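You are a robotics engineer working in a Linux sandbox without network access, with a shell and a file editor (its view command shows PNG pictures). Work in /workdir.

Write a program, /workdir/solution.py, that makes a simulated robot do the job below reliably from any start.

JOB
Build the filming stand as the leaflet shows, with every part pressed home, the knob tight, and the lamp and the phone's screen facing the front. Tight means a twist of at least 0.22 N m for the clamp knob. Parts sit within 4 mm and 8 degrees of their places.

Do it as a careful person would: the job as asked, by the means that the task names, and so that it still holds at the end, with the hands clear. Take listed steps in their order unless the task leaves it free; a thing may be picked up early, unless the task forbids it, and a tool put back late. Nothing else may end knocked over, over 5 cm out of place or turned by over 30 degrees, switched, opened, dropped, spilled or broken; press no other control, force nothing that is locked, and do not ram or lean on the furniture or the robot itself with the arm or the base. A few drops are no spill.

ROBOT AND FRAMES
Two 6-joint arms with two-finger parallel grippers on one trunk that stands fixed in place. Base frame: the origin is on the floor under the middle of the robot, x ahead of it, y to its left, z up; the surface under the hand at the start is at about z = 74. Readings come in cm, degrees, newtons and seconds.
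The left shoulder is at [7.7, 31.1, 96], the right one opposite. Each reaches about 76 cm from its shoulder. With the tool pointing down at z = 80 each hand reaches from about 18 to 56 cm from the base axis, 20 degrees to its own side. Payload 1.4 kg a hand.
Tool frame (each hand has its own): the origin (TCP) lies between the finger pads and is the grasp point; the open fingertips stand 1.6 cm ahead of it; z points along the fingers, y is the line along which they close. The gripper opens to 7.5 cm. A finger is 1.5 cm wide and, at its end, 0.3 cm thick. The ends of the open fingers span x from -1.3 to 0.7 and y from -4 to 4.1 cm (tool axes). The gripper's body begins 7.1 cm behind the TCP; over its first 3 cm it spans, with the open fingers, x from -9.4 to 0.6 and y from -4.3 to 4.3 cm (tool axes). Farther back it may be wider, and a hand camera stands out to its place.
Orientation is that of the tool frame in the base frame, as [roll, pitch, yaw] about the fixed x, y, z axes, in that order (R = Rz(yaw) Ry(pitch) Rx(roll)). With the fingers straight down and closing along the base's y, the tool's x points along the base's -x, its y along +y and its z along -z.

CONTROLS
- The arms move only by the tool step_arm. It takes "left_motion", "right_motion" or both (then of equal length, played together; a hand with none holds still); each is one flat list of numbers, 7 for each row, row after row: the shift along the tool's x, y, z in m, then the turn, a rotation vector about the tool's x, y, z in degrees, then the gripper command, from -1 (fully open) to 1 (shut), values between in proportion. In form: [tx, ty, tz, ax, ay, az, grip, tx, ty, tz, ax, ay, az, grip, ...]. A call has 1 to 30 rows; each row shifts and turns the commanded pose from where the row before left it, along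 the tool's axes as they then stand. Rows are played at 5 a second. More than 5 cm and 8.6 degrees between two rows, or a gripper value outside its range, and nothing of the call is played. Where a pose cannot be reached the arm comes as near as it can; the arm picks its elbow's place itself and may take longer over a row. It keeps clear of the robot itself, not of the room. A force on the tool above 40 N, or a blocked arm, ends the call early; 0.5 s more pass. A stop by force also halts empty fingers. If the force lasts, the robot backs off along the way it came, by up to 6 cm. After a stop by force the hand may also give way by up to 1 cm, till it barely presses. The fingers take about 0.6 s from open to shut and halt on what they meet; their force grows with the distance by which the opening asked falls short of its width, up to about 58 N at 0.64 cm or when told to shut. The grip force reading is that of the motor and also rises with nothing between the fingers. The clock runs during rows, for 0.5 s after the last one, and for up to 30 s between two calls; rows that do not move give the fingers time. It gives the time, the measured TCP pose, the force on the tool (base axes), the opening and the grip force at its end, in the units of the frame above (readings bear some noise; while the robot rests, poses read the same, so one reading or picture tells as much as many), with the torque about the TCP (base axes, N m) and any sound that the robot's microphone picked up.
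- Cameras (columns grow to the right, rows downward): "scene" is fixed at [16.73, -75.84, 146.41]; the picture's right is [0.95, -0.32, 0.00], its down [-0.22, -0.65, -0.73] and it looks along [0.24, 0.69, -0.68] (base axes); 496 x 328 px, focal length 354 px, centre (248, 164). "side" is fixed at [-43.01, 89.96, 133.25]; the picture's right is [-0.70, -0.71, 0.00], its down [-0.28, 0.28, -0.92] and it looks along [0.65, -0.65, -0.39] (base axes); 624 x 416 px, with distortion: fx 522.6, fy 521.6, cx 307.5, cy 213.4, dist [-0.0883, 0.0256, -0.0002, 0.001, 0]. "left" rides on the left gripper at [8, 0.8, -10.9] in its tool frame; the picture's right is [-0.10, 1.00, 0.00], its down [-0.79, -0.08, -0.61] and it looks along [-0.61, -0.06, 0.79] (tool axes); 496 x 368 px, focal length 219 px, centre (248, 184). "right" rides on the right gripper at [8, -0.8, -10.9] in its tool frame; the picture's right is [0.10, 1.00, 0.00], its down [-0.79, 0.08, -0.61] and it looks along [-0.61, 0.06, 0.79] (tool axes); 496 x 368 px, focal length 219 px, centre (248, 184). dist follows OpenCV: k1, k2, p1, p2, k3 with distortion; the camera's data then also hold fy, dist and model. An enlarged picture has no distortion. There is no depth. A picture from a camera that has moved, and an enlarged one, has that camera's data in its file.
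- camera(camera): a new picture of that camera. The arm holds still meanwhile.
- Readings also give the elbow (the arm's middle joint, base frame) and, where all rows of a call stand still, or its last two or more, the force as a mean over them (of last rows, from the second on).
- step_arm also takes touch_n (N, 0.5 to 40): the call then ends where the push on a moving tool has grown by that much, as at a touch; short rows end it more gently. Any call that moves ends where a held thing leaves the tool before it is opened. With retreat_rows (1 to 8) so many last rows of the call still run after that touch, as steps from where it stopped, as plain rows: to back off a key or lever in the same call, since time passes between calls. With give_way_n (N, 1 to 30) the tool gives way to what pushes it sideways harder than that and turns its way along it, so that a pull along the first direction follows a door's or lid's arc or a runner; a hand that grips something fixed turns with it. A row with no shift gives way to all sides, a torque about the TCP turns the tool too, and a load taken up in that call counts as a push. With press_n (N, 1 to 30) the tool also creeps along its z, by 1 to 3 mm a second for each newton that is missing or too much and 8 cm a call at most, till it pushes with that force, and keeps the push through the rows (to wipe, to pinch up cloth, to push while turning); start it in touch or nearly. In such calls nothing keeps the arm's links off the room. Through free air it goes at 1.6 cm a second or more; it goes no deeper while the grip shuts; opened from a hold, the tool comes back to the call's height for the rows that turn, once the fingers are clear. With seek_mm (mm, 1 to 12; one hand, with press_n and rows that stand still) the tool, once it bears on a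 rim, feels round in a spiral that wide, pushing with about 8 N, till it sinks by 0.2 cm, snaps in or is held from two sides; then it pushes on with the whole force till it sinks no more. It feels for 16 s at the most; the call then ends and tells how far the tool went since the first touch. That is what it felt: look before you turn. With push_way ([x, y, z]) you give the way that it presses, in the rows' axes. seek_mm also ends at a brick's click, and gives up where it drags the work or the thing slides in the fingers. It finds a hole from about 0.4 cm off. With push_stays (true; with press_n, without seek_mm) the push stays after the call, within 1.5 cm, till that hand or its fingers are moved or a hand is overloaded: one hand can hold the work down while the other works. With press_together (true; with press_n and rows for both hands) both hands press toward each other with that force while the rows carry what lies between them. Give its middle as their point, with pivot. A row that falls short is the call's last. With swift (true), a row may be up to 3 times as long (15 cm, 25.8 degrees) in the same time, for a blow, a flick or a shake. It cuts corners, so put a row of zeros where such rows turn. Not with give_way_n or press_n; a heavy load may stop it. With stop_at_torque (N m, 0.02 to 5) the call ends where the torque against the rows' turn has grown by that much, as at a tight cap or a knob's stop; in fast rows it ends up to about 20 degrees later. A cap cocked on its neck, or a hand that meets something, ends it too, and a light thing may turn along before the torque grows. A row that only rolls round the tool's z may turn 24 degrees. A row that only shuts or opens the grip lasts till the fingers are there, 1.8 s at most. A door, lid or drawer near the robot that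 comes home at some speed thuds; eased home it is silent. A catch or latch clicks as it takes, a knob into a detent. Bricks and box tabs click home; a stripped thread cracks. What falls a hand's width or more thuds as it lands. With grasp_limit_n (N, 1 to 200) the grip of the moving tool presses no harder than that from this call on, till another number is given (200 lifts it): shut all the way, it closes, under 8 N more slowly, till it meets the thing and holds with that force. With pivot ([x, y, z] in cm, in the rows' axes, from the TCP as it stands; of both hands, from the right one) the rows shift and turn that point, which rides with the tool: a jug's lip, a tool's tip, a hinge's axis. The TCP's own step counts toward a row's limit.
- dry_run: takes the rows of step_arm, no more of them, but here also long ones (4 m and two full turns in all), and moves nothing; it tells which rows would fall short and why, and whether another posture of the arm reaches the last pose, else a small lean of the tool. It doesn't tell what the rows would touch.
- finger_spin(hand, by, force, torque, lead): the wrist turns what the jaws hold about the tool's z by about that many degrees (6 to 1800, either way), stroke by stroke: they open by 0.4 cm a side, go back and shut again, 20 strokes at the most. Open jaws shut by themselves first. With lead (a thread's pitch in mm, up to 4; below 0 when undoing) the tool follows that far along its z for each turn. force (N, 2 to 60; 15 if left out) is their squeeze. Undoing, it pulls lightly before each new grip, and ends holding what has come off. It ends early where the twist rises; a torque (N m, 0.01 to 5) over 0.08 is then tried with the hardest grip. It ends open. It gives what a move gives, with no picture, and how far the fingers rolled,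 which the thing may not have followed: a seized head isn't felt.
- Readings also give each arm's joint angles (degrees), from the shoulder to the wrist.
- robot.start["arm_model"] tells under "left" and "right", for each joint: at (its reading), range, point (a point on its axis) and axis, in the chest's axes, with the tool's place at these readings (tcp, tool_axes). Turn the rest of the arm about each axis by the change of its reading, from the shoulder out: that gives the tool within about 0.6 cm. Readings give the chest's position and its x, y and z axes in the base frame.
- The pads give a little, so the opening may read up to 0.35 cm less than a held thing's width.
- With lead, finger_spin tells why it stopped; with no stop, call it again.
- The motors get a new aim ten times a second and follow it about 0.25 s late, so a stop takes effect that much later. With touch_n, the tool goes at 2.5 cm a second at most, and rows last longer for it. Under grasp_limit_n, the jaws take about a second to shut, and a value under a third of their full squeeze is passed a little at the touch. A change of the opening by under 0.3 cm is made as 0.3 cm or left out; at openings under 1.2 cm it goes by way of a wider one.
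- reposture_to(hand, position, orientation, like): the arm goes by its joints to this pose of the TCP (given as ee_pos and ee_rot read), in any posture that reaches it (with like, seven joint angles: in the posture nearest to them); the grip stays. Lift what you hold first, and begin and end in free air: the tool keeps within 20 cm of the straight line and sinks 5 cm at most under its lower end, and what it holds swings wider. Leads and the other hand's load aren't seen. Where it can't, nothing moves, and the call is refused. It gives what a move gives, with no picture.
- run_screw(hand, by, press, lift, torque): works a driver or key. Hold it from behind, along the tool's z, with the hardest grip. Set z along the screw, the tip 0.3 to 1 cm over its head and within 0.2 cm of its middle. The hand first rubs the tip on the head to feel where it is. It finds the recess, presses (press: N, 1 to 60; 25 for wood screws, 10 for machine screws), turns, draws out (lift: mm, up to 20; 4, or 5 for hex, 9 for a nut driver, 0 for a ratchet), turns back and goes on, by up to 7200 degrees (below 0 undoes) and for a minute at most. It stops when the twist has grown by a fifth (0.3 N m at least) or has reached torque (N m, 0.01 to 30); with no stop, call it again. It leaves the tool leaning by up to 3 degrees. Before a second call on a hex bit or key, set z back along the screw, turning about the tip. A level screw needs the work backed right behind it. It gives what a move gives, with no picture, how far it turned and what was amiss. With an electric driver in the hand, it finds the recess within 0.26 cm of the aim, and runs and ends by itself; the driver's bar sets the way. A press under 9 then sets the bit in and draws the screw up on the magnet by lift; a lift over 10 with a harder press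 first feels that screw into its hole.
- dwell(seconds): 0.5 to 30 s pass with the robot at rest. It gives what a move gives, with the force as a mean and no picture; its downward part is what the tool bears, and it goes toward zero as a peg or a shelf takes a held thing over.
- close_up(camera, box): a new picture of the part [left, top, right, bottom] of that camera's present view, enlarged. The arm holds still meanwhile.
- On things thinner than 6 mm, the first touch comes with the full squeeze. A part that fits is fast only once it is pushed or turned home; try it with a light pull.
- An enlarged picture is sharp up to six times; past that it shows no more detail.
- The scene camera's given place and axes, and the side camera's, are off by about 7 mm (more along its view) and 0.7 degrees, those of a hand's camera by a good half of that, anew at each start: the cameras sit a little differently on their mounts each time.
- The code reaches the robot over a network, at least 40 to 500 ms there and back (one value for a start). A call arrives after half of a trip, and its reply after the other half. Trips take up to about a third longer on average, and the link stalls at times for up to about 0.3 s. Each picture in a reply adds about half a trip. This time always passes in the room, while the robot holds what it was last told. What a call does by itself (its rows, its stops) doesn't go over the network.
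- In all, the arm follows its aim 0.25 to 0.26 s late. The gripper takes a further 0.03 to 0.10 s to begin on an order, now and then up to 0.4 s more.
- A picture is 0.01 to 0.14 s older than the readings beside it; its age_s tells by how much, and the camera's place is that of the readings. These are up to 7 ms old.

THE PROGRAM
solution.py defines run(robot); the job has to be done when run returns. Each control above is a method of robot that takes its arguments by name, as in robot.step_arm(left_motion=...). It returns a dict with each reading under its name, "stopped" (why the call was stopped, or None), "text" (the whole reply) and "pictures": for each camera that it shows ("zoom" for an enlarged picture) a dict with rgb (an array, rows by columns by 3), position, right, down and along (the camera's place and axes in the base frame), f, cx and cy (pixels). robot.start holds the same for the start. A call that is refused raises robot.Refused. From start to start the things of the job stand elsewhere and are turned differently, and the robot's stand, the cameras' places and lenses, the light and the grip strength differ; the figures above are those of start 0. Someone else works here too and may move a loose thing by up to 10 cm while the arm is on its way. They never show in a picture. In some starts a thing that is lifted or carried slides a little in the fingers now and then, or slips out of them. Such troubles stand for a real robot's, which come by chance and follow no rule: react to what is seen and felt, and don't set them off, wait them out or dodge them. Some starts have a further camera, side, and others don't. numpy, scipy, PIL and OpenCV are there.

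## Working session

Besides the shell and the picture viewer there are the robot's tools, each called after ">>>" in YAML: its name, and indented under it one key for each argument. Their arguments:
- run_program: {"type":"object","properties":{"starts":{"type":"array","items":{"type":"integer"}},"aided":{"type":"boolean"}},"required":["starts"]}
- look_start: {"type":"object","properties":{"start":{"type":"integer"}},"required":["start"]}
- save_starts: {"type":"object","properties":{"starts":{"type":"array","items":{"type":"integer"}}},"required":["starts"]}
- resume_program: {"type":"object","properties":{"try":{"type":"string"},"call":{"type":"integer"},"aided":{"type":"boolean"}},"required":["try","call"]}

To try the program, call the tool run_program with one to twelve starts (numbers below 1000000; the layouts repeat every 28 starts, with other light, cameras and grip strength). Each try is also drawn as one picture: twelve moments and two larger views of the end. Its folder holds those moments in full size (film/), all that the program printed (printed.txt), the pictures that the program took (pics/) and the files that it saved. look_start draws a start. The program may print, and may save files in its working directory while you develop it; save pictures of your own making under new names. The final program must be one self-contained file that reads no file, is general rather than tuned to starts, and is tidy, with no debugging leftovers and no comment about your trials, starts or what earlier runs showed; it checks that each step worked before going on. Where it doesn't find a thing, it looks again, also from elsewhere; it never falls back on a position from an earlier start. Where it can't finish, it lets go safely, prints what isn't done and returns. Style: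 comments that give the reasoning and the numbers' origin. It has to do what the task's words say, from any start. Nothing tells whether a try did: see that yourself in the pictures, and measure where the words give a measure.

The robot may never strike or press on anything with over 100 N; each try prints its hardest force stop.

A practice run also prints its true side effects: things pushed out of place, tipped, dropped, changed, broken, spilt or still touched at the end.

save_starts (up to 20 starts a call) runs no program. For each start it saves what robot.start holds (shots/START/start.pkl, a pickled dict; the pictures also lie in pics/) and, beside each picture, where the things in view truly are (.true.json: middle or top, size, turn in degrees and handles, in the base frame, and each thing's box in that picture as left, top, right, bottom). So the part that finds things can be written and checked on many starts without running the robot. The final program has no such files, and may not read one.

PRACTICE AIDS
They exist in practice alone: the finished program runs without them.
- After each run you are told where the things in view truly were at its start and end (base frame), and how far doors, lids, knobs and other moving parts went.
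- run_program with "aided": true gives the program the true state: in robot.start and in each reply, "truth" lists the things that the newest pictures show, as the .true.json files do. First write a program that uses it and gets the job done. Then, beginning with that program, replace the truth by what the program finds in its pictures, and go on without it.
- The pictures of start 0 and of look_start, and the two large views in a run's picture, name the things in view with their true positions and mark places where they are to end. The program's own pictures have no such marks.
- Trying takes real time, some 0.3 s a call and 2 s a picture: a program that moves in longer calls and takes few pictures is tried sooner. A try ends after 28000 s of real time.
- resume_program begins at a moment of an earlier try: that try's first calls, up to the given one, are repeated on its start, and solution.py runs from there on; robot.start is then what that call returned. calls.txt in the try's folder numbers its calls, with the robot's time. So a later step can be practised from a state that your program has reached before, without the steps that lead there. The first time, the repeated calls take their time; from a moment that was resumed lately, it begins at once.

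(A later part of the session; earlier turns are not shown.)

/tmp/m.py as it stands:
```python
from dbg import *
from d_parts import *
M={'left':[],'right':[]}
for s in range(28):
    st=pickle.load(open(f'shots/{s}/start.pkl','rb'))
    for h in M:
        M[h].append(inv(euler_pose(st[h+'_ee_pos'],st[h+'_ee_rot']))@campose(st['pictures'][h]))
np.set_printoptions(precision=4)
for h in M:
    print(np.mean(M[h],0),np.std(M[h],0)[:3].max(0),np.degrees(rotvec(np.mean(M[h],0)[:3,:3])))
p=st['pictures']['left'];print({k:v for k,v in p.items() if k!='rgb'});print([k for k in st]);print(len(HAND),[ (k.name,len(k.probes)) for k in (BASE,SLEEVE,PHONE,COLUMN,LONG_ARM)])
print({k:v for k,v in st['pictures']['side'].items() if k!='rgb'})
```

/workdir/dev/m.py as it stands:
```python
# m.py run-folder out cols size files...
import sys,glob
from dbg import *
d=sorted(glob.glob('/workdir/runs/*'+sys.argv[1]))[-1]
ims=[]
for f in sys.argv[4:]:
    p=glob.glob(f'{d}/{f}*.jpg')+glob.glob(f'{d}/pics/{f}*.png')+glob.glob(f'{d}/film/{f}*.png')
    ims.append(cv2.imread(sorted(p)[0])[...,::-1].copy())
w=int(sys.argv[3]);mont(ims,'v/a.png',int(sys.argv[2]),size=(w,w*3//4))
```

>>> run_program:
  starts: [116,121,122,123,129,134,135,139]
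  aided: true

```text
start 116: the program ran to its end; ended at 2000 s after 1063 calls; force stops 0; side effects: none; picture: runs/055_start116/film.png
truly, at the start (base frame, cm): stand base middle [46.5, 10.4, 76.3], turned 5.0 degrees; spacer sleeve middle [36.9, 25.5, 75.5], turned 119.0 degrees; short stand arm middle [45.6, 35.9, 75.6], turned -103.0 degrees; spacer sleeve middle [47.3, 24.0, 75.5], turned -116.0 degrees; long stand arm middle [63.6, 39.7, 75.6], turned -56.0 degrees; spacer sleeve middle [64.0, 20.6, 75.5], turned 169.0 degrees; medium stand arm middle [53.2, 36.6, 75.6], turned -174.0 degrees; phone middle [59.4, -9.5, 78.6], turned 180.0 degrees; shutter remote middle [41.0, -33.9, 75.4], turned -40.0 degrees; square column middle [57.9, -18.2, 82.4], turned -3.0 degrees; clamp knob middle [42.4, -10.4, 75.6], turned 0.0 degrees; microphone middle [65.2, -19.1, 75.7], turned 160.0 degrees; foam windscreen middle [35.9, -25.4, 76.1], turned -141.0 degrees; video lamp middle [66.4, -39.9, 75.1], turned 2.0 degrees; phone cradle middle [59.4, -13.3, 77.1], turned 0.0 degrees; parts block middle [58.3, -26.5, 75.7], turned -90.0 degrees
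truly, at the end (base frame, cm): stand base middle [41.2, 16.1, 76.3], turned -90.0 degrees; spacer sleeve middle [43.8, 16.1, 86.9], turned -90.0 degrees; short stand arm middle [43.7, 19.5, 81.2], turned -89.0 degrees; spacer sleeve middle [43.7, 16.0, 79.3], turned -179.0 degrees; long stand arm middle [43.8, 10.5, 85.0], turned -89.0 degrees; spacer sleeve middle [43.8, 16.0, 83.1], turned -179.0 degrees; medium stand arm middle [40.0, 16.1, 88.8], turned -90.0 degrees; phone middle [35.7, 16.0, 93.8], turned -90.0 degrees; shutter remote middle [37.7, 9.3, 76.7], turned -90.0 degrees; square column middle [43.7, 16.0, 83.6], turned 1.0 degrees; clamp knob middle [43.7, 16.0, 90.8], turned -132.0 degrees; microphone middle [43.7, 23.5, 83.9], turned 1.0 degrees; foam windscreen middle [43.7, 23.5, 86.1], turned 180.0 degrees; video lamp middle [43.8, 4.5, 88.0], turned -89.0 degrees; phone cradle middle [35.7, 16.1, 90.1], turned 89.0 degrees
The stand is built and checked.

start 121: the program ran to its end; ended at 1799 s after 766 calls; force stops 0; side effects: none; picture: runs/055_start121/film.png
truly, at the start (base frame, cm): stand base middle [47.2, 1.1, 76.3], turned 21.0 degrees; spacer sleeve middle [36.0, 42.6, 75.5], turned 150.0 degrees; short stand arm middle [63.8, 8.6, 75.6], turned 84.0 degrees; spacer sleeve middle [37.5, 32.3, 75.5], turned 175.0 degrees; long stand arm middle [45.6, 22.4, 75.6], turned 145.0 degrees; spacer sleeve middle [66.5, 34.3, 75.5], turned -83.0 degrees; medium stand arm middle [49.6, 35.3, 75.6], turned 172.0 degrees; phone middle [56.8, -15.0, 78.6], turned 179.0 degrees; shutter remote middle [37.9, -27.1, 75.4], turned -18.0 degrees; square column middle [51.4, -42.4, 75.6], turned -33.0 degrees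; clamp knob middle [39.8, -15.8, 75.6], turned -1.0 degrees; microphone middle [64.0, -1.1, 75.7], turned 139.0 degrees; foam windscreen middle [47.8, -45.0, 75.5], turned -40.0 degrees; video lamp middle [55.6, -35.0, 78.7], turned -91.0 degrees; phone cradle middle [69.0, -18.0, 75.3], turned 92.0 degrees; phone block middle [56.8, -17.0, 75.7], turned -91.0 degrees
truly, at the end (base frame, cm): stand base middle [39.6, 14.7, 76.3], turned -91.0 degrees; spacer sleeve middle [42.1, 14.6, 83.1], turned -92.0 degrees; short stand arm middle [42.2, 18.1, 81.2], turned -91.0 degrees; spacer sleeve middle [42.1, 14.7, 79.3], turned 179.0 degrees; long stand arm middle [42.0, 9.1, 85.0], turned -91.0 degrees; spacer sleeve middle [42.1, 14.7, 86.9], turned -92.0 degrees; medium stand arm middle [38.4, 14.8, 88.8], turned -92.0 degrees; phone middle [56.7, -14.9, 78.6], turned 179.0 degrees; shutter remote middle [36.1, 7.9, 76.7], turned -91.0 degrees; square column middle [42.1, 14.7, 83.6], turned 179.0 degrees; clamp knob middle [42.1, 14.7, 90.8], turned 10.0 degrees; microphone middle [64.0, -1.0, 75.7], turned 139.0 degrees; foam windscreen middle [47.8, -45.0, 75.5], turned -41.0 degrees; video lamp middle [55.5, -34.9, 78.7], turned -91.0 degrees; phone cradle middle [72.3, -17.1, 74.9], turned 98.0 degrees
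Trying again: no way to take the cradle.
Trying again: no way to take the cradle.
Trying again: no way to take the cradle.
Trying again: the fingers did not close on the cradle as planned.
Trying again: the fingers did not close on the cradle as planned.
Trying again: no way to take the cradle.
Giving up: six tries have failed. Not done: cradle, lamp, microphone, phone, windscreen

start 122: the program ran to its end; ended at 1548 s after 815 calls; force stops 0; side effects: none; picture: runs/055_start122/film.png
truly, at the start (base frame, cm): stand base middle [46.0, 1.0, 76.3], turned -90.0 degrees; spacer sleeve middle [52.0, 25.3, 75.5], turned -140.0 degrees; short stand arm middle [61.3, 9.4, 75.6], turned -80.0 degrees; spacer sleeve middle [48.6, 19.1, 75.5], turned 23.0 degrees; long stand arm middle [47.1, 38.8, 75.6], turned 43.0 degrees; spacer sleeve middle [29.3, 33.6, 75.5], turned 82.0 degrees; medium stand arm middle [30.8, 10.0, 75.6], turned -157.0 degrees; phone middle [52.0, -15.0, 78.6], turned 180.0 degrees; shutter remote middle [33.9, -35.1, 75.4], turned -66.0 degrees; square column middle [64.8, -14.9, 75.6], turned -85.0 degrees; clamp knob middle [34.3, -14.8, 75.6], turned -72.0 degrees; microphone middle [27.9, -11.3, 75.4], turned 149.0 degrees; foam windscreen middle [36.8, -46.1, 75.5], turned -108.0 degrees; video lamp middle [51.0, -35.0, 78.7], turned -90.0 degrees; phone cradle middle [55.4, -41.8, 75.1], turned -2.0 degrees; phone block middle [52.0, -17.0, 75.7], turned -90.0 degrees
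truly, at the end (base frame, cm): stand base middle [35.3, 11.8, 76.3], turned -89.0 degrees; spacer sleeve middle [37.9, 11.8, 83.1], turned -180.0 degrees; short stand arm middle [37.8, 15.3, 81.2], turned -90.0 degrees; spacer sleeve middle [37.8, 11.8, 79.3], turned -179.0 degrees; long stand arm middle [37.9, 6.3, 85.0], turned -89.0 degrees; spacer sleeve middle [37.8, 11.9, 86.9], turned 0.0 degrees; medium stand arm middle [34.1, 11.9, 88.8], turned -90.0 degrees; phone middle [51.8, -14.8, 78.6], turned 180.0 degrees; shutter remote middle [32.0, 4.9, 76.7], turned -90.0 degrees; square column middle [37.8, 11.8, 83.6], turned -89.0 degrees; clamp knob middle [37.8, 11.8, 90.8], turned 83.0 degrees; microphone middle [27.7, -11.2, 75.4], turned 148.0 degrees; foam windscreen middle [36.8, -46.1, 75.5], turned -108.0 degrees; video lamp middle [37.9, 0.3, 88.0], turned -89.0 degrees; phone cradle middle [29.8, 11.9, 90.2], turned 91.0 degrees
Trying again: no free way for the left arm.
Trying again: no free way for the left arm.
Trying again: no free way for the left arm.
Trying again: no free way for the left arm.
Trying again: no free way for the left arm.
Trying again: no free way for the left arm.
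Giving up: six tries have failed. Not done: microphone, phone, windscreen

start 123: the program ran to its end; ended at 391 s after 138 calls; force stops 0; side effects: none; picture: runs/055_start123/film.png
truly, at the start (base frame, cm): stand base middle [36.0, -9.0, 76.3], turned -90.0 degrees; spacer sleeve middle [52.4, -4.8, 75.5], turned 88.0 degrees; short stand arm middle [38.2, 17.7, 75.6], turned 128.0 degrees; spacer sleeve middle [41.2, 5.8, 75.5], turned 140.0 degrees; long stand arm middle [24.5, 17.0, 75.6], turned -1.0 degrees; spacer sleeve middle [52.7, 20.3, 75.5], turned -28.0 degrees; medium stand arm middle [20.6, -1.4, 75.6], turned 174.0 degrees; phone middle [42.0, -25.0, 78.6], turned 180.0 degrees; shutter remote middle [28.4, -26.3, 75.4], turned 15.0 degrees; square column middle [55.0, -42.5, 75.6], turned -123.0 degrees; clamp knob middle [22.9, -27.7, 75.6], turned 165.0 degrees; microphone middle [30.9, -50.8, 75.7], turned 8.0 degrees; foam windscreen middle [22.2, -17.6, 76.1], turned -63.0 degrees; video lamp middle [39.7, -51.4, 75.6], turned -19.0 degrees; phone cradle middle [54.7, -26.5, 75.2], turned -85.0 degrees; phone block middle [42.0, -27.0, 75.7], turned -90.0 degrees
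truly, at the end (base frame, cm): stand base middle [36.0, -9.0, 76.3], turned -90.0 degrees; spacer sleeve middle [52.4, -4.8, 75.5], turned 88.0 degrees; short stand arm middle [38.2, 17.7, 75.6], turned 128.0 degrees; spacer sleeve middle [41.2, 5.8, 75.5], turned 140.0 degrees; long stand arm middle [24.5, 17.0, 75.6], turned -1.0 degrees; spacer sleeve middle [52.7, 20.3, 75.5], turned -28.0 degrees; medium stand arm middle [20.6, -1.4, 75.6], turned 174.0 degrees; phone middle [42.0, -25.0, 78.6], turned 180.0 degrees; shutter remote middle [28.4, -26.3, 75.4], turned 15.0 degrees; square column middle [55.0, -42.5, 75.6], turned -123.0 degrees; clamp knob middle [22.9, -27.7, 75.6], turned 165.0 degrees; microphone middle [30.9, -50.8, 75.7], turned 8.0 degrees; foam windscreen middle [22.2, -17.6, 76.1], turned -63.0 degrees; video lamp middle [39.7, -51.4, 75.6], turned -19.0 degrees; phone cradle middle [54.7, -26.5, 75.2], turned -85.0 degrees
Trying again: the long arm is not where it was.
Trying again: the long arm is not where it was.
Trying again: the long arm is not where it was.
Trying again: the long arm is not where it was.
Trying again: the long arm is not where it was.
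Trying again: the long arm is not where it was.
Giving up: six tries have failed. Not done: shutter remote, column, sleeve, short arm, sleeve, long arm, sleeve, medium arm, clamp knob, cradle, lamp, microphone, phone, windscreen

start 129: the program ran to its end; ended at 2019 s after 1146 calls; force stops 0; side effects: none; picture: runs/055_start129/film.png
truly, at the start (base frame, cm): stand base middle [53.2, 11.4, 76.3], turned 126.0 degrees; spacer sleeve middle [46.0, 49.2, 75.5], turned -77.0 degrees; short stand arm middle [54.9, 42.8, 75.6], turned 91.0 degrees; spacer sleeve middle [37.3, 29.6, 75.5], turned 38.0 degrees; long stand arm middle [65.5, 40.5, 75.6], turned 160.0 degrees; spacer sleeve middle [38.3, 43.8, 75.5], turned -41.0 degrees; medium stand arm middle [48.3, 32.8, 75.6], turned -13.0 degrees; phone middle [55.6, -8.3, 78.6], turned 179.0 degrees; shutter remote middle [34.4, 0.9, 75.4], turned -115.0 degrees; square column middle [32.8, -27.9, 75.9], turned 89.0 degrees; clamp knob middle [39.5, -6.7, 75.6], turned -90.0 degrees; microphone middle [67.0, -30.1, 75.5], turned -47.0 degrees; foam windscreen middle [71.5, -6.8, 75.5], turned -123.0 degrees; video lamp middle [54.2, -37.6, 75.3], turned 155.0 degrees; phone cradle middle [55.5, -12.1, 77.1], turned -1.0 degrees; parts block middle [54.4, -25.3, 75.7], turned -91.0 degrees
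truly, at the end (base frame, cm): stand base middle [37.9, 10.8, 76.3], turned -89.0 degrees; spacer sleeve middle [40.4, 10.9, 86.9], turned 90.0 degrees; short stand arm middle [40.3, 14.3, 81.2], turned -89.0 degrees; spacer sleeve middle [40.4, 10.8, 79.3], turned -179.0 degrees; long stand arm middle [40.4, 5.4, 85.0], turned -90.0 degrees; spacer sleeve middle [40.4, 10.8, 83.1], turned -89.0 degrees; medium stand arm middle [36.6, 10.9, 88.8], turned -91.0 degrees; phone middle [32.4, 10.9, 93.8], turned -91.0 degrees; shutter remote middle [34.5, 4.1, 76.7], turned -89.0 degrees; square column middle [40.4, 10.9, 83.6], turned -89.0 degrees; clamp knob middle [40.4, 10.9, 90.8], turned -110.0 degrees; microphone middle [40.2, 18.3, 83.9], turned -179.0 degrees; foam windscreen middle [75.4, -1.0, 75.5], turned 38.0 degrees; video lamp middle [40.4, -0.6, 88.0], turned -89.0 degrees; phone cradle middle [32.4, 11.0, 90.1], turned 89.0 degrees
Trying again: the lamp is not where it was.
Trying again: the fingers did not close on the lamp as planned.
Trying again: the fingers did not close on the windscreen as planned.
Trying again: the fingers did not close on the windscreen as planned.
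Trying again: the fingers did not close on the windscreen as planned.
Trying again: the fingers did not close on the windscreen as planned.
Trying again: the fingers did not close on the windscreen as planned.
Trying again: no way to take the windscreen.
Giving up: six tries have failed. Not done: windscreen

start 134: the program ran to its end; ended at 1916 s after 1150 calls; force stops 1, the hardest at 40 N; side effects: none; picture: runs/055_start134/film.png
truly, at the start (base frame, cm): stand base middle [46.0, -15.7, 76.3], turned -168.0 degrees; spacer sleeve middle [38.4, 6.1, 75.5], turned 7.0 degrees; short stand arm middle [61.7, 8.3, 75.6], turned 111.0 degrees; spacer sleeve middle [30.4, 26.2, 75.5], turned 4.0 degrees; long stand arm middle [49.1, 26.2, 75.6], turned 6.0 degrees; spacer sleeve middle [36.5, 29.2, 75.5], turned 159.0 degrees; medium stand arm middle [45.3, 14.5, 75.6], turned 70.0 degrees; phone middle [51.0, -27.6, 78.6], turned -180.0 degrees; shutter remote middle [26.9, -33.6, 75.2], turned -174.0 degrees; square column middle [61.6, -19.6, 75.6], turned -131.0 degrees; clamp knob middle [34.0, -28.7, 75.6], turned 0.0 degrees; microphone middle [57.5, -51.4, 75.7], turned 10.0 degrees; foam windscreen middle [27.6, -25.4, 76.1], turned -56.0 degrees; video lamp middle [50.0, -57.9, 75.1], turned 149.0 degrees; phone cradle middle [51.0, -31.4, 77.1], turned 0.0 degrees; parts block middle [50.1, -44.6, 75.7], turned -90.0 degrees
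truly, at the end (base frame, cm): stand base middle [36.3, 11.8, 76.3], turned -88.0 degrees; spacer sleeve middle [38.8, 11.8, 83.1], turned 1.0 degrees; short stand arm middle [38.7, 15.3, 81.2], turned -89.0 degrees; spacer sleeve middle [38.7, 11.8, 79.3], turned 91.0 degrees; long stand arm middle [38.9, 6.3, 85.0], turned -89.0 degrees; spacer sleeve middle [38.8, 11.9, 86.9], turned 91.0 degrees; medium stand arm middle [35.0, 11.8, 88.8], turned -89.0 degrees; phone middle [30.8, 11.7, 93.8], turned -89.0 degrees; shutter remote middle [33.0, 4.8, 76.7], turned -88.0 degrees; square column middle [38.8, 11.9, 83.6], turned -178.0 degrees; clamp knob middle [38.8, 11.9, 90.8], turned 7.0 degrees; microphone middle [38.6, 19.3, 83.9], turned 2.0 degrees; foam windscreen middle [38.6, 19.3, 86.1], turned -25.0 degrees; video lamp middle [39.0, 0.3, 88.0], turned -88.0 degrees; phone cradle middle [30.8, 11.8, 90.1], turned 91.0 degrees
The stand is built and checked.

start 135: the program ran to its end; ended at 2786 s after 1323 calls; force stops 0; side effects: none; picture: runs/055_start135/film.png
truly, at the start (base frame, cm): stand base middle [49.9, 12.0, 76.3], turned 16.0 degrees; spacer sleeve middle [38.3, 41.3, 75.5], turned 47.0 degrees; short stand arm middle [31.5, 19.0, 75.6], turned -32.0 degrees; spacer sleeve middle [29.2, 7.8, 75.5], turned -82.0 degrees; long stand arm middle [58.7, 36.0, 75.6], turned -179.0 degrees; spacer sleeve middle [29.1, 42.4, 75.5], turned 114.0 degrees; medium stand arm middle [39.3, 33.5, 75.6], turned 87.0 degrees; phone middle [51.1, -10.3, 78.6], turned 179.0 degrees; shutter remote middle [38.2, -35.9, 75.4], turned 83.0 degrees; square column middle [63.6, -5.2, 75.7], turned -38.0 degrees; clamp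 knob middle [36.0, -8.5, 75.6], turned 160.0 degrees; microphone middle [38.7, -20.8, 75.7], turned -165.0 degrees; foam windscreen middle [32.5, -28.9, 76.1], turned -12.0 degrees; video lamp middle [49.8, -30.3, 78.7], turned -91.0 degrees; phone cradle middle [51.1, -14.1, 77.1], turned -1.0 degrees; work board middle [45.4, 5.8, 74.3], turned -91.0 degrees
truly, at the end (base frame, cm): stand base middle [34.8, 12.2, 76.3], turned -90.0 degrees; spacer sleeve middle [37.3, 12.2, 83.1], turned 0.0 degrees; short stand arm middle [37.3, 15.7, 81.2], turned -90.0 degrees; spacer sleeve middle [37.3, 12.2, 79.3], turned -180.0 degrees; long stand arm middle [37.3, 6.7, 85.0], turned -90.0 degrees; spacer sleeve middle [37.3, 12.2, 86.9], turned 0.0 degrees; medium stand arm middle [33.6, 12.3, 88.8], turned -91.0 degrees; phone middle [51.3, -10.3, 78.6], turned 179.0 degrees; shutter remote middle [31.4, 5.3, 76.7], turned 89.0 degrees; square column middle [37.3, 12.2, 83.6], turned -180.0 degrees; clamp knob middle [37.3, 12.2, 90.8], turned -169.0 degrees; microphone middle [38.7, -20.4, 75.7], turned -149.0 degrees; foam windscreen middle [36.4, -28.9, 76.1], turned 34.0 degrees; video lamp middle [50.4, -28.3, 78.7], turned -90.0 degrees; phone cradle middle [29.3, 12.3, 90.1], turned 89.0 degrees
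Trying again: no shutter remote is to be seen.
Trying again: the column is not where it was.
Trying again: the column is not where it was.
Trying again: the fingers did not close on the lamp as planned.
Trying again: the lamp is nowhere to be seen.
Trying again: the fingers did not close on the lamp as planned.
Trying again: the lamp is nowhere to be seen.
Trying again: the fingers did not close on the lamp as planned.
Trying again: the lamp is nowhere to be seen.
Giving up: six tries have failed. Not done: lamp, microphone, phone, windscreen

start 139: the program ran to its end; ended at 740 s after 241 calls; force stops 0; side effects: none; picture: runs/055_start139/film.png
truly, at the start (base frame, cm): stand base middle [45.5, -5.3, 76.3], turned -174.0 degrees; spacer sleeve middle [64.2, 8.9, 75.3], turned -141.0 degrees; short stand arm middle [65.8, -4.4, 75.0], turned -79.0 degrees; spacer sleeve middle [29.7, -0.7, 75.5], turned 27.0 degrees; long stand arm middle [58.5, 20.9, 75.6], turned 99.0 degrees; spacer sleeve middle [30.2, 21.1, 75.5], turned 58.0 degrees; medium stand arm middle [41.7, 17.7, 75.6], turned -9.0 degrees; phone middle [50.9, -27.4, 78.6], turned 179.0 degrees; shutter remote middle [45.4, -35.9, 75.4], turned -90.0 degrees; square column middle [61.7, -18.4, 75.9], turned -26.0 degrees; clamp knob middle [35.2, -25.3, 75.6], turned 142.0 degrees; microphone middle [29.5, -52.1, 75.6], turned -178.0 degrees; foam windscreen middle [29.1, -12.2, 76.1], turned -93.0 degrees; video lamp middle [54.7, -58.4, 75.1], turned 5.0 degrees; phone cradle middle [50.8, -31.2, 77.1], turned -1.0 degrees; work board middle [45.1, -11.3, 74.3], turned -91.0 degrees
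truly, at the end (base frame, cm): stand base middle [35.5, 14.7, 76.2], turned -93.0 degrees; spacer sleeve middle [67.1, 8.0, 75.3], turned -151.0 degrees; short stand arm middle [66.5, -4.5, 75.0], turned -89.0 degrees; spacer sleeve middle [32.1, 0.0, 75.5], turned 25.0 degrees; long stand arm middle [61.7, 20.5, 75.6], turned 96.0 degrees; spacer sleeve middle [31.3, 41.6, 74.9], turned -180.0 degrees; medium stand arm middle [38.9, 34.4, 75.0], turned 88.0 degrees; phone middle [52.0, -27.1, 78.7], turned 176.0 degrees; shutter remote middle [31.7, 8.1, 76.5], turned 87.0 degrees; square column middle [54.0, -1.7, 75.9], turned 163.0 degrees; clamp knob middle [36.6, -24.7, 75.6], turned 140.0 degrees; microphone middle [29.8, -51.3, 75.6], turned 179.0 degrees; foam windscreen middle [30.9, -11.7, 76.1], turned -99.0 degrees; video lamp middle [54.7, -58.4, 75.1], turned 5.0 degrees; phone cradle middle [52.0, -31.3, 77.1], turned -4.0 degrees
Trying again: the column does not sit in the hand as it should.
Trying again: no way to carry the column.
Trying again: no way to carry the column.
Trying again: no way to carry the column.
Trying again: no way to carry the column.
Trying again: no way to carry the column.
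Giving up: six tries have failed. Not done: column, sleeve, short arm, sleeve, long arm, sleeve, medium arm, clamp knob, cradle, lamp, microphone, phone, windscreen
```

```bash
cd /workdir; cat l2; grep -vE "settle" runs/055_start123/log.txt | cut -c1-170 | sed 's/  */ /g' | tail -50
```

```text
#!/bin/bash
# l2 start [from-pattern] : condensed log
cd /workdir; d=$(ls -d runs/* | grep "start$1\$" | tail -1); echo $d; awk "/${2:-.}/{f=1} f" $d/log.txt | grep -v "${3:-^  o[0-9]\|settle\|cands\|CHECK\|^    \|aid.py}" | sed 's/  */ /g; s/\[ /[/g; s/ \]/]/g; s/\([[ -]\)0\./\1./g' | cut -c1-${4:-200}
 o37 [85] long arm sup 0.71 n 429 d [ 0.11 -0.08 -0. -0.07 0.03 0.35] true [24.5, 17.0, 75.6] yaw -1.0 tilt 0 est-true [-0.45 0.1 0.06]
 adopt long arm 0.27 clear [24. 17.1 75.7] tilt 0 3 views
[85 t=259 cpu=84] GRASP long arm left cost 1.0 slant 0 at [24. 17.1 75.7] grip [-0. 0. 1.95]
 o38 [87] long arm sup 0.27 n 346 d [-0.02 0.02 0.03 0.21 -0.09 0.02] true [24.5, 17.0, 75.6] yaw -1.0 tilt 0 est-true [-0.45 0.11 0.06]
[87 t=264 cpu=84] SAYS Trying again: the long arm is not where it was.
CHECKPOINT 90 base
[90 t=269 cpu=84] STEP base
 o39 [92] long arm sup 0.64 n 209 d [-0.07 -0.01 0.01 -0.71 0.01 0.22] true [24.5, 17.0, 75.6] yaw -1.0 tilt 0 est-true [-0.46 0.12 0.07]
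 adopt long arm 0.24 clear [24. 17.1 75.7] tilt 1 1 views
 o40 [94] long arm sup 0.54 n 435 d [-0.02 0.15 -0.04 0.63 -0.03 -0.42] true [24.5, 17.0, 75.6] yaw -1.0 tilt 0 est-true [-0.46 0.13 0.08]
 adopt long arm 0.21 clear [24. 17.1 75.7] tilt 1 2 views
 o41 [96] long arm sup 0.71 n 429 d [ 0.01 -0.04 -0. -0. 0.21 0.27] true [24.5, 17.0, 75.6] yaw -1.0 tilt 0 est-true [-0.46 0.14 0.07]
 adopt long arm 0.27 clear [24. 17.1 75.7] tilt 1 3 views
[96 t=284 cpu=88] GRASP long arm left cost 1.0 slant 1 at [24. 17.1 75.7] grip [-0. 0. 1.95]
 o42 [98] long arm sup 0.26 n 344 d [ 0.04 -0.04 -0. 0.07 -0.06 0.02] true [24.5, 17.0, 75.6] yaw -1.0 tilt 0 est-true [-0.46 0.14 0.07]
[98 t=289 cpu=88] SAYS Trying again: the long arm is not where it was.
CHECKPOINT 101 base
[101 t=294 cpu=88] STEP base
 o43 [103] long arm sup 0.64 n 225 d [-0.08 -0.03 0.01 -0.51 0.08 0.09] true [24.5, 17.0, 75.6] yaw -1.0 tilt 0 est-true [-0.47 0.14 0.08]
 adopt long arm 0.23 clear [24. 17.2 75.7] tilt 1 1 views
 o44 [105] long arm sup 0.53 n 435 d [-0.03 0.08 -0.01 0.5 -0.06 -0.36] true [24.5, 17.0, 75.6] yaw -1.0 tilt 0 est-true [-0.47 0.15 0.09]
 adopt long arm 0.20 clear [24. 17.1 75.7] tilt 0 2 views
 o45 [107] long arm sup 0.71 n 429 d [ 0.04 -0.03 -0.08 -0.04 0.07 0.14] true [24.5, 17.0, 75.6] yaw -1.0 tilt 0 est-true [-0.47 0.15 0.08]
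 adopt long arm 0.27 clear [24. 17.1 75.7] tilt 0 3 views
[107 t=309 cpu=93] GRASP long arm left cost 1.0 slant 0 at [24. 17.1 75.7] grip [-0. 0. 1.95]
 o46 [109] long arm sup 0.27 n 346 d [-0.03 0.03 0.05 0.11 -0.11 -0.14] true [24.5, 17.0, 75.6] yaw -1.0 tilt 0 est-true [-0.47 0.14 0.08]
[109 t=315 cpu=93] SAYS Trying again: the long arm is not where it was.
CHECKPOINT 112 base
[112 t=319 cpu=93] STEP base
 o47 [114] long arm sup 0.64 n 209 d [-0.03 -0.04 0. -0.74 -0.05 0.25] true [24.5, 17.0, 75.6] yaw -1.0 tilt 0 est-true [-0.48 0.14 0.08]
 adopt long arm 0.22 clear [24. 17.1 75.7] tilt 1 1 views
 o48 [116] long arm sup 0.52 n 435 d [ 0.04 0.02 -0.04 0.53 -0.1 -0.35] true [24.5, 17.0, 75.6] yaw -1.0 tilt 0 est-true [-0.47 0.12 0.08]
 adopt long arm 0.20 clear [24. 17.1 75.7] tilt 1 2 views
 o49 [118] long arm sup 0.72 n 429 d [-0.04 0.01 0.02 0.04 0.32 0.22] true [24.5, 17.0, 75.6] yaw -1.0 tilt 0 est-true [-0.47 0.14 0.07]
 adopt long arm 0.26 clear [24. 17.1 75.7] tilt 1 3 views
[118 t=334 cpu=97] GRASP long arm left cost 1.0 slant 1 at [24. 17.1 75.7] grip [-0. 0. 1.95]
 o50 [120] long arm sup 0.27 n 346 d [ 0.01 -0.01 0.06 0.08 -0.15 -0.17] true [24.5, 17.0, 75.6] yaw -1.0 tilt 0 est-true [-0.47 0.14 0.07]
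[120 t=339 cpu=97] SAYS Trying again: the long arm is not where it was.
CHECKPOINT 123 base
[123 t=344 cpu=97] STEP base
 o51 [125] long arm sup 0.65 n 225 d [-0.05 -0.03 0.03 -0.51 -0. 0.05] true [24.5, 17.0, 75.6] yaw -1.0 tilt 0 est-true [-0.48 0.13 0.08]
 adopt long arm 0.22 clear [24. 17.1 75.7] tilt 1 1 views
 o52 [127] long arm sup 0.52 n 435 d [ 0.02 0.02 -0.06 0.58 -0.07 -0.29] true [24.5, 17.0, 75.6] yaw -1.0 tilt 0 est-true [-0.48 0.1 0.07]
 adopt long arm 0.19 clear [24. 17.1 75.7] tilt 1 2 views
 o53 [129] long arm sup 0.71 n 429 d [-0.02 0.03 0.03 -0.04 0.24 0.17] true [24.5, 17.0, 75.6] yaw -1.0 tilt 0 est-true [-0.48 0.12 0.06]
 adopt long arm 0.26 clear [24. 17.1 75.7] tilt 1 3 views
[129 t=360 cpu=101] GRASP long arm right cost 1.0 slant 1 at [24. 17.1 75.7] grip [-0. 0. 1.95]
 o54 [133] long arm sup 0.34 n 331 d [-0.05 -0.05 -0.01 0.1 -0. -0.08] true [24.5, 17.0, 75.6] yaw -1.0 tilt 0 est-true [-0.48 0.13 0.07]
[133 t=376 cpu=101] SAYS Trying again: the long arm is not where it was.
[133 t=376 cpu=101] SAYS Giving up: six tries have failed. Not done: shutter remote, column, sleeve, short arm, sleeve, long arm, sleeve, medium arm, clamp knob, cradle, 
```

```bash
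cd /workdir; ./py dev/m.py 055_start123 3 480 o036 o037 o038 o039 o042 o054; sed -n '/^class View/,$p' src/b_vision.py
```

```text
class View:
    """A picture with its pinhole data and the camera's pose."""

    def __init__(self, picture, camera, covers=(), balls=()):
        self.rgb = picture["rgb"]
        self.f, self.centre = picture["f"], np.array([picture["cx"], picture["cy"]]) - 0.5
        self.size = np.array(self.rgb.shape[1::-1])
        self.camera = camera
        self.covers = list(covers)  # (shape, pose in the camera's frame) of the hand and its load
        self.balls = balls          # (centre, radius) of the arms' links

    def project(self, points):
        local = apply(inv(self.camera), points)
        return local[..., :2] / np.maximum(local[..., 2:], 0.5) * self.f + self.centre

    def ground(self, pixels, height):
        """Where the pixels' rays meet level planes."""
        rays = np.concatenate([(pixels - self.centre) / self.f, np.ones(pixels.shape[:-1] + (1,))], -1) @ self.camera[:3, :3].T
        return self.camera[:3, 3] + rays * ((height - self.camera[2, 3]) / np.minimum(rays[..., 2], -0.02))[..., None]

    def holds(self, pixels, margin=3):
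        return ((pixels > margin) & (pixels < self.size - 1 - margin)).all(-1)

    @functools.lru_cache(8)
    def smooth(self, sigma):
        return cv2.GaussianBlur(self.rgb.astype(np.float32), (0, 0), sigma)

    def sample(self, pixels, sigma):
        grid = np.asarray(pixels, np.float32)
        return cv2.remap(self.smooth(sigma), grid[..., 0], grid[..., 1], cv2.INTER_LINEAR,
                         borderMode=cv2.BORDER_REPLICATE)

    def unhidden(self, points, others):
        """Which points lie in the picture and behind neither the hand nor the other things."""
        eye = self.camera[:3, 3]
        seen = self.holds(self.project(points)) & ((points - eye) @ self.camera[:3, 2] > 2)
        for centre, radius in self.balls:
            seen &= ((np.linalg.norm(cross(unit(points - eye), centre - eye), axis=1) > radius)
                     | ((points - eye) @ (centre - eye) < (centre - eye) @ (centre - eye)))
        for shape, T in [(s, self.camera @ T) for s, T in self.covers] + list(others):
            rays = points[seen] - eye
            middle = apply(T, shape.middle) - eye
            near = np.flatnonzero(seen)[np.linalg.norm(cross(unit(rays), middle), axis=1) < shape.reach]
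            if len(near):
                back = inv(T)
                seen[near] = ~shape.hides(apply(back, points[near]), apply(back, eye), 0.1)
        return seen


class Edges:
    """For the edge points of posed shapes in one view: the picture's edges that lie across them."""

    PEAKS = 5

    def __init__(self, view, items, others, search, gap):
        """search: how far to look to either side (pixels); gap: spacing of the points (pixels)."""
        self.view = view
        eye = view.camera[:3, 3]
        parts = []
        for k, (shape, T) in enumerate(items):
            scale = view.f / max(norm(apply(T, shape.middle) - eye), 5)
            points, along, out, index = shape.outline(apply(inv(T), eye), max(1, round(gap / scale / shape.step)))
            points = apply(T, points)
            seen = view.unhidden(points, list(others) + items[:k] + items[k + 1:])
            dark = np.isin(shape.colour[index], ("black", "dark"))
            parts.append(np.c_[points, along @ T[:3, :3].T, out @ T[:3, :3].T, dark, np.full(len(index), k), index][seen])
        rows = np.vstack(parts)
        pixels = view.project(rows[:, :3])
        tangent = view.project(rows[:, :3] + 0.01 * rows[:, 3:6]) - pixels
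        # Edges that run almost along the line of sight are too short to measure.
        keep = np.linalg.norm(tangent, axis=1) * np.linalg.norm(rows[:, :3] - eye, axis=1) > 0.003 * view.f
        rows, self.pixels, tangent = rows[keep], pixels[keep], unit(tangent[keep])
        self.points, self.item, self.index = rows[:, :3], rows[:, 10].astype(int), rows[:, 11].astype(int)
        self.normal = tangent[:, ::-1] * (1, -1)
        self.count = len(rows)
        if self.count:
            outward = ((view.project(self.points + 0.01 * rows[:, 6:9]) - self.pixels) * self.normal).sum(1)
            self.rim = np.abs(rows[:, 6:9]).sum(1) > 0
            self._find(tangent, np.sign(outward) * rows[:, 9], search, gap)

    def _find(self, tangent, brighter, search, gap):
        pitch = 1 if search <= 30 else 2
        steps = np.arange(-int(search / pitch) - 2, int(search / pitch) + 3) * pitch
        line = self.pixels[:, None] + steps[:, None] * self.normal[:, None]
        sigma = 0.8 * pitch
        # Three parallel lines average the grain away along the edge.
        colours = sum(self.view.sample(line + k * min(gap / 3, 2.5) * tangent[:, None], sigma) for k in (-1, 0, 1)) / 3
        slope = colours[:, 2:] - colours[:, :-2]
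        size = np.sqrt((slope ** 2).mean(2))
        left, mid, right = size[:, :-2], size[:, 1:-1], size[:, 2:]
        # An edge counts in full when it stands well above the grain and above 6 % of the brightness.
        floor = 2.5 * np.percentile(size, 35) + 0.06 * colours[:, 2:-2].mean(2)
        strength = mid ** 2 / (mid ** 2 + floor ** 2) * ((mid > left) & (mid >= right))
        # Sharpening puts a faint fringe beside every strong edge.
        strength *= np.minimum(1, (mid / (0.5 * cv2.dilate(size, np.ones((1, 7), np.uint8))[:, 1:-1] + 1e-6)) ** 2)
        strength *= self.view.holds(line[:, 2:-2], 1)
        # A black part's silhouette is seldom brighter than what lies behind it.
        strength *= np.where(slope[:, 1:-1].sum(2) * brighter[:, None] < 0, 0.4, 1)
        place = steps[2:-2] + pitch * 0.5 * (left - right) / np.minimum(left - 2 * mid + right, -1e-6)
        best = np.argsort(-strength, axis=1)[:, :max(self.PEAKS, int(search / 4))]
        self.strength = np.take_along_axis(strength, best, 1)
        self.offset = np.where(self.strength > 0, np.take_along_axis(place, best, 1), 1e3)

    def jacobian(self, pivot):
        """Pixels that each point moves across its edge for a twist about the pivot."""
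        view = self.view
        local = apply(inv(view.camera), self.points)
        across = np.c_[self.normal, -(self.normal * local[:, :2]).sum(1) / local[:, 2]] * (view.f / local[:, 2:])
        across = across @ view.camera[:3, :3].T
        return np.c_[across, cross(self.points - pivot, across)]


def match(offset, strength, moved, sigma):
    """Weight and residual of the picture edge that best explains each point."""
    residual = offset - moved[:, None]
    weight = strength * np.exp(-0.5 * (residual / sigma[:, None]) ** 2)
    best = weight.argmax(1)[:, None]
    return np.take_along_axis(weight, best, 1)[:, 0], np.take_along_axis(residual, best, 1)[:, 0]


class Fit:
    """A fitted pose, with its covariance, the pictures' share of the information, and its support."""

    def __init__(self, T, cov, information, support, count):
        self.T, self.cov, self.information, self.support, self.count = T, cov, information, support, count
        self.score, self.clear = 0.0, False  # set by a search


RANDOM = np.random.default_rng(1)


def explore(J, offset, strength, mean, cov, blur):
    """The twist under the prior that puts most points on edges, by sampling ever closer round the best."""
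    pick = RANDOM.permutation(len(J))[:260]
    J, offset, strength, blur = J[pick], offset[pick], strength[pick], blur[pick]
    root, precision = np.linalg.cholesky(cov), np.linalg.inv(cov)
    swing = np.linalg.norm(J @ root, axis=1)
    rows = np.arange(len(J))
    leaders = np.array([np.zeros(6), mean])
    for scale, count, keep in ((1.0, 700, 10), (0.4, 500, 6), (0.15, 300, 1)):
        sigma = np.maximum(0.3 * scale * swing, blur)
        cell = sigma / 1.5
        grid = np.arange(-40, 41)[None, :, None] * cell[:, None, None]
        table = (strength[:, None] * np.exp(-0.5 * ((grid - offset[:, None]) / sigma[:, None, None]) ** 2)).max(2)
        trials = leaders[np.arange(count) % len(leaders)]
        trials[len(leaders):] += scale * RANDOM.standard_normal((count - len(leaders), 6)) @ root.T
        cells = np.clip(np.rint(trials @ J.T / cell), -40, 40).astype(int) + 40
        score = table[rows, cells].mean(1) - 0.004 * (((trials - mean) @ precision) * (trials - mean)).sum(1)
        leaders = trials[np.argsort(-score)[:keep]]
    return leaders[0]


def fit(views, items, T0, cov, others=(), start=None, rounds=3, wide=True):
    """Fit the pose of a rigid group of (shape, pose in the group) to views; prior T0 with covariance cov.

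    wide: search the whole prior first; otherwise only descend from the start.
    """
    T = T0 if start is None else start
    precision = np.linalg.inv(cov)
    root = np.linalg.cholesky(cov)
    extent = max(norm(apply(P, s.middle)) + s.reach for s, P in items)
    doubt = math.sqrt(np.trace(cov[:3, :3])) + 0.6 * extent * math.sqrt(np.trace(cov[3:, 3:]))
    result = Fit(T, cov, np.zeros((6, 6)), 0.0, 0)
    for stage in range(rounds):
        searching = wide and stage == 0
        found = []
        for view in views:
            scale = view.f / max(min(norm(apply(T @ P, s.middle) - view.camera[:3, 3]) for s, P in items), 8)
            search = np.clip(2 * doubt * scale, 8, 90) if searching else np.clip(0.25 * scale, 6, 14)
            edges = Edges(view, [(s, T @ P) for s, P in items], others, search, 4 if scale < 15 else 6)
            if edges.count:
                # The shapes are true to about 0.2 mm, and an edge is found to about 0.7 pixels.
                found.append((edges, np.full(edges.count, math.hypot(0.7, 0.02 * scale))))
        if sum(e.count for e, _ in found) < 8:
            return Fit(T, cov, np.zeros((6, 6)), 0.0, 0)
        J = np.vstack([e.jacobian(T[:3, 3]) for e, _ in found])
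        peaks = max(e.offset.shape[1] for e, _ in found)
        offset, strength = (np.vstack([np.pad(getattr(e, name), ((0, 0), (0, peaks - e.offset.shape[1]))) for e, _ in found])
                            for name in ("offset", "strength"))
        blur = np.concatenate([b for _, b in found])
        mean = between(T, T0)
        twist = explore(J, offset, strength, mean, cov, 1.5 * blur) if searching else np.zeros(6)
        # Neighbouring points share their errors, so many points count as some 40 independent ones.
        share = min(1.0, 40 * len(found) ** 0.5 / len(J))
        for widen in (3, 3, 2, 2, 1.5, 1.5, 1.5) if stage < rounds - 1 else (2, 1.5, 1.5, 1.5, 1.5):
            weight, residual = match(offset, strength, J @ twist, widen * blur)
            weighted = J.T * (share * weight / (0.6 * blur) ** 2)
            information = weighted @ J
            twist = twist + np.linalg.solve(information + precision, weighted @ residual + precision @ (mean - twist))
        T = nudge(T, twist)
        result = Fit(T, np.linalg.inv(information + precision), information, float(weight.mean()), len(J))
    return result
```

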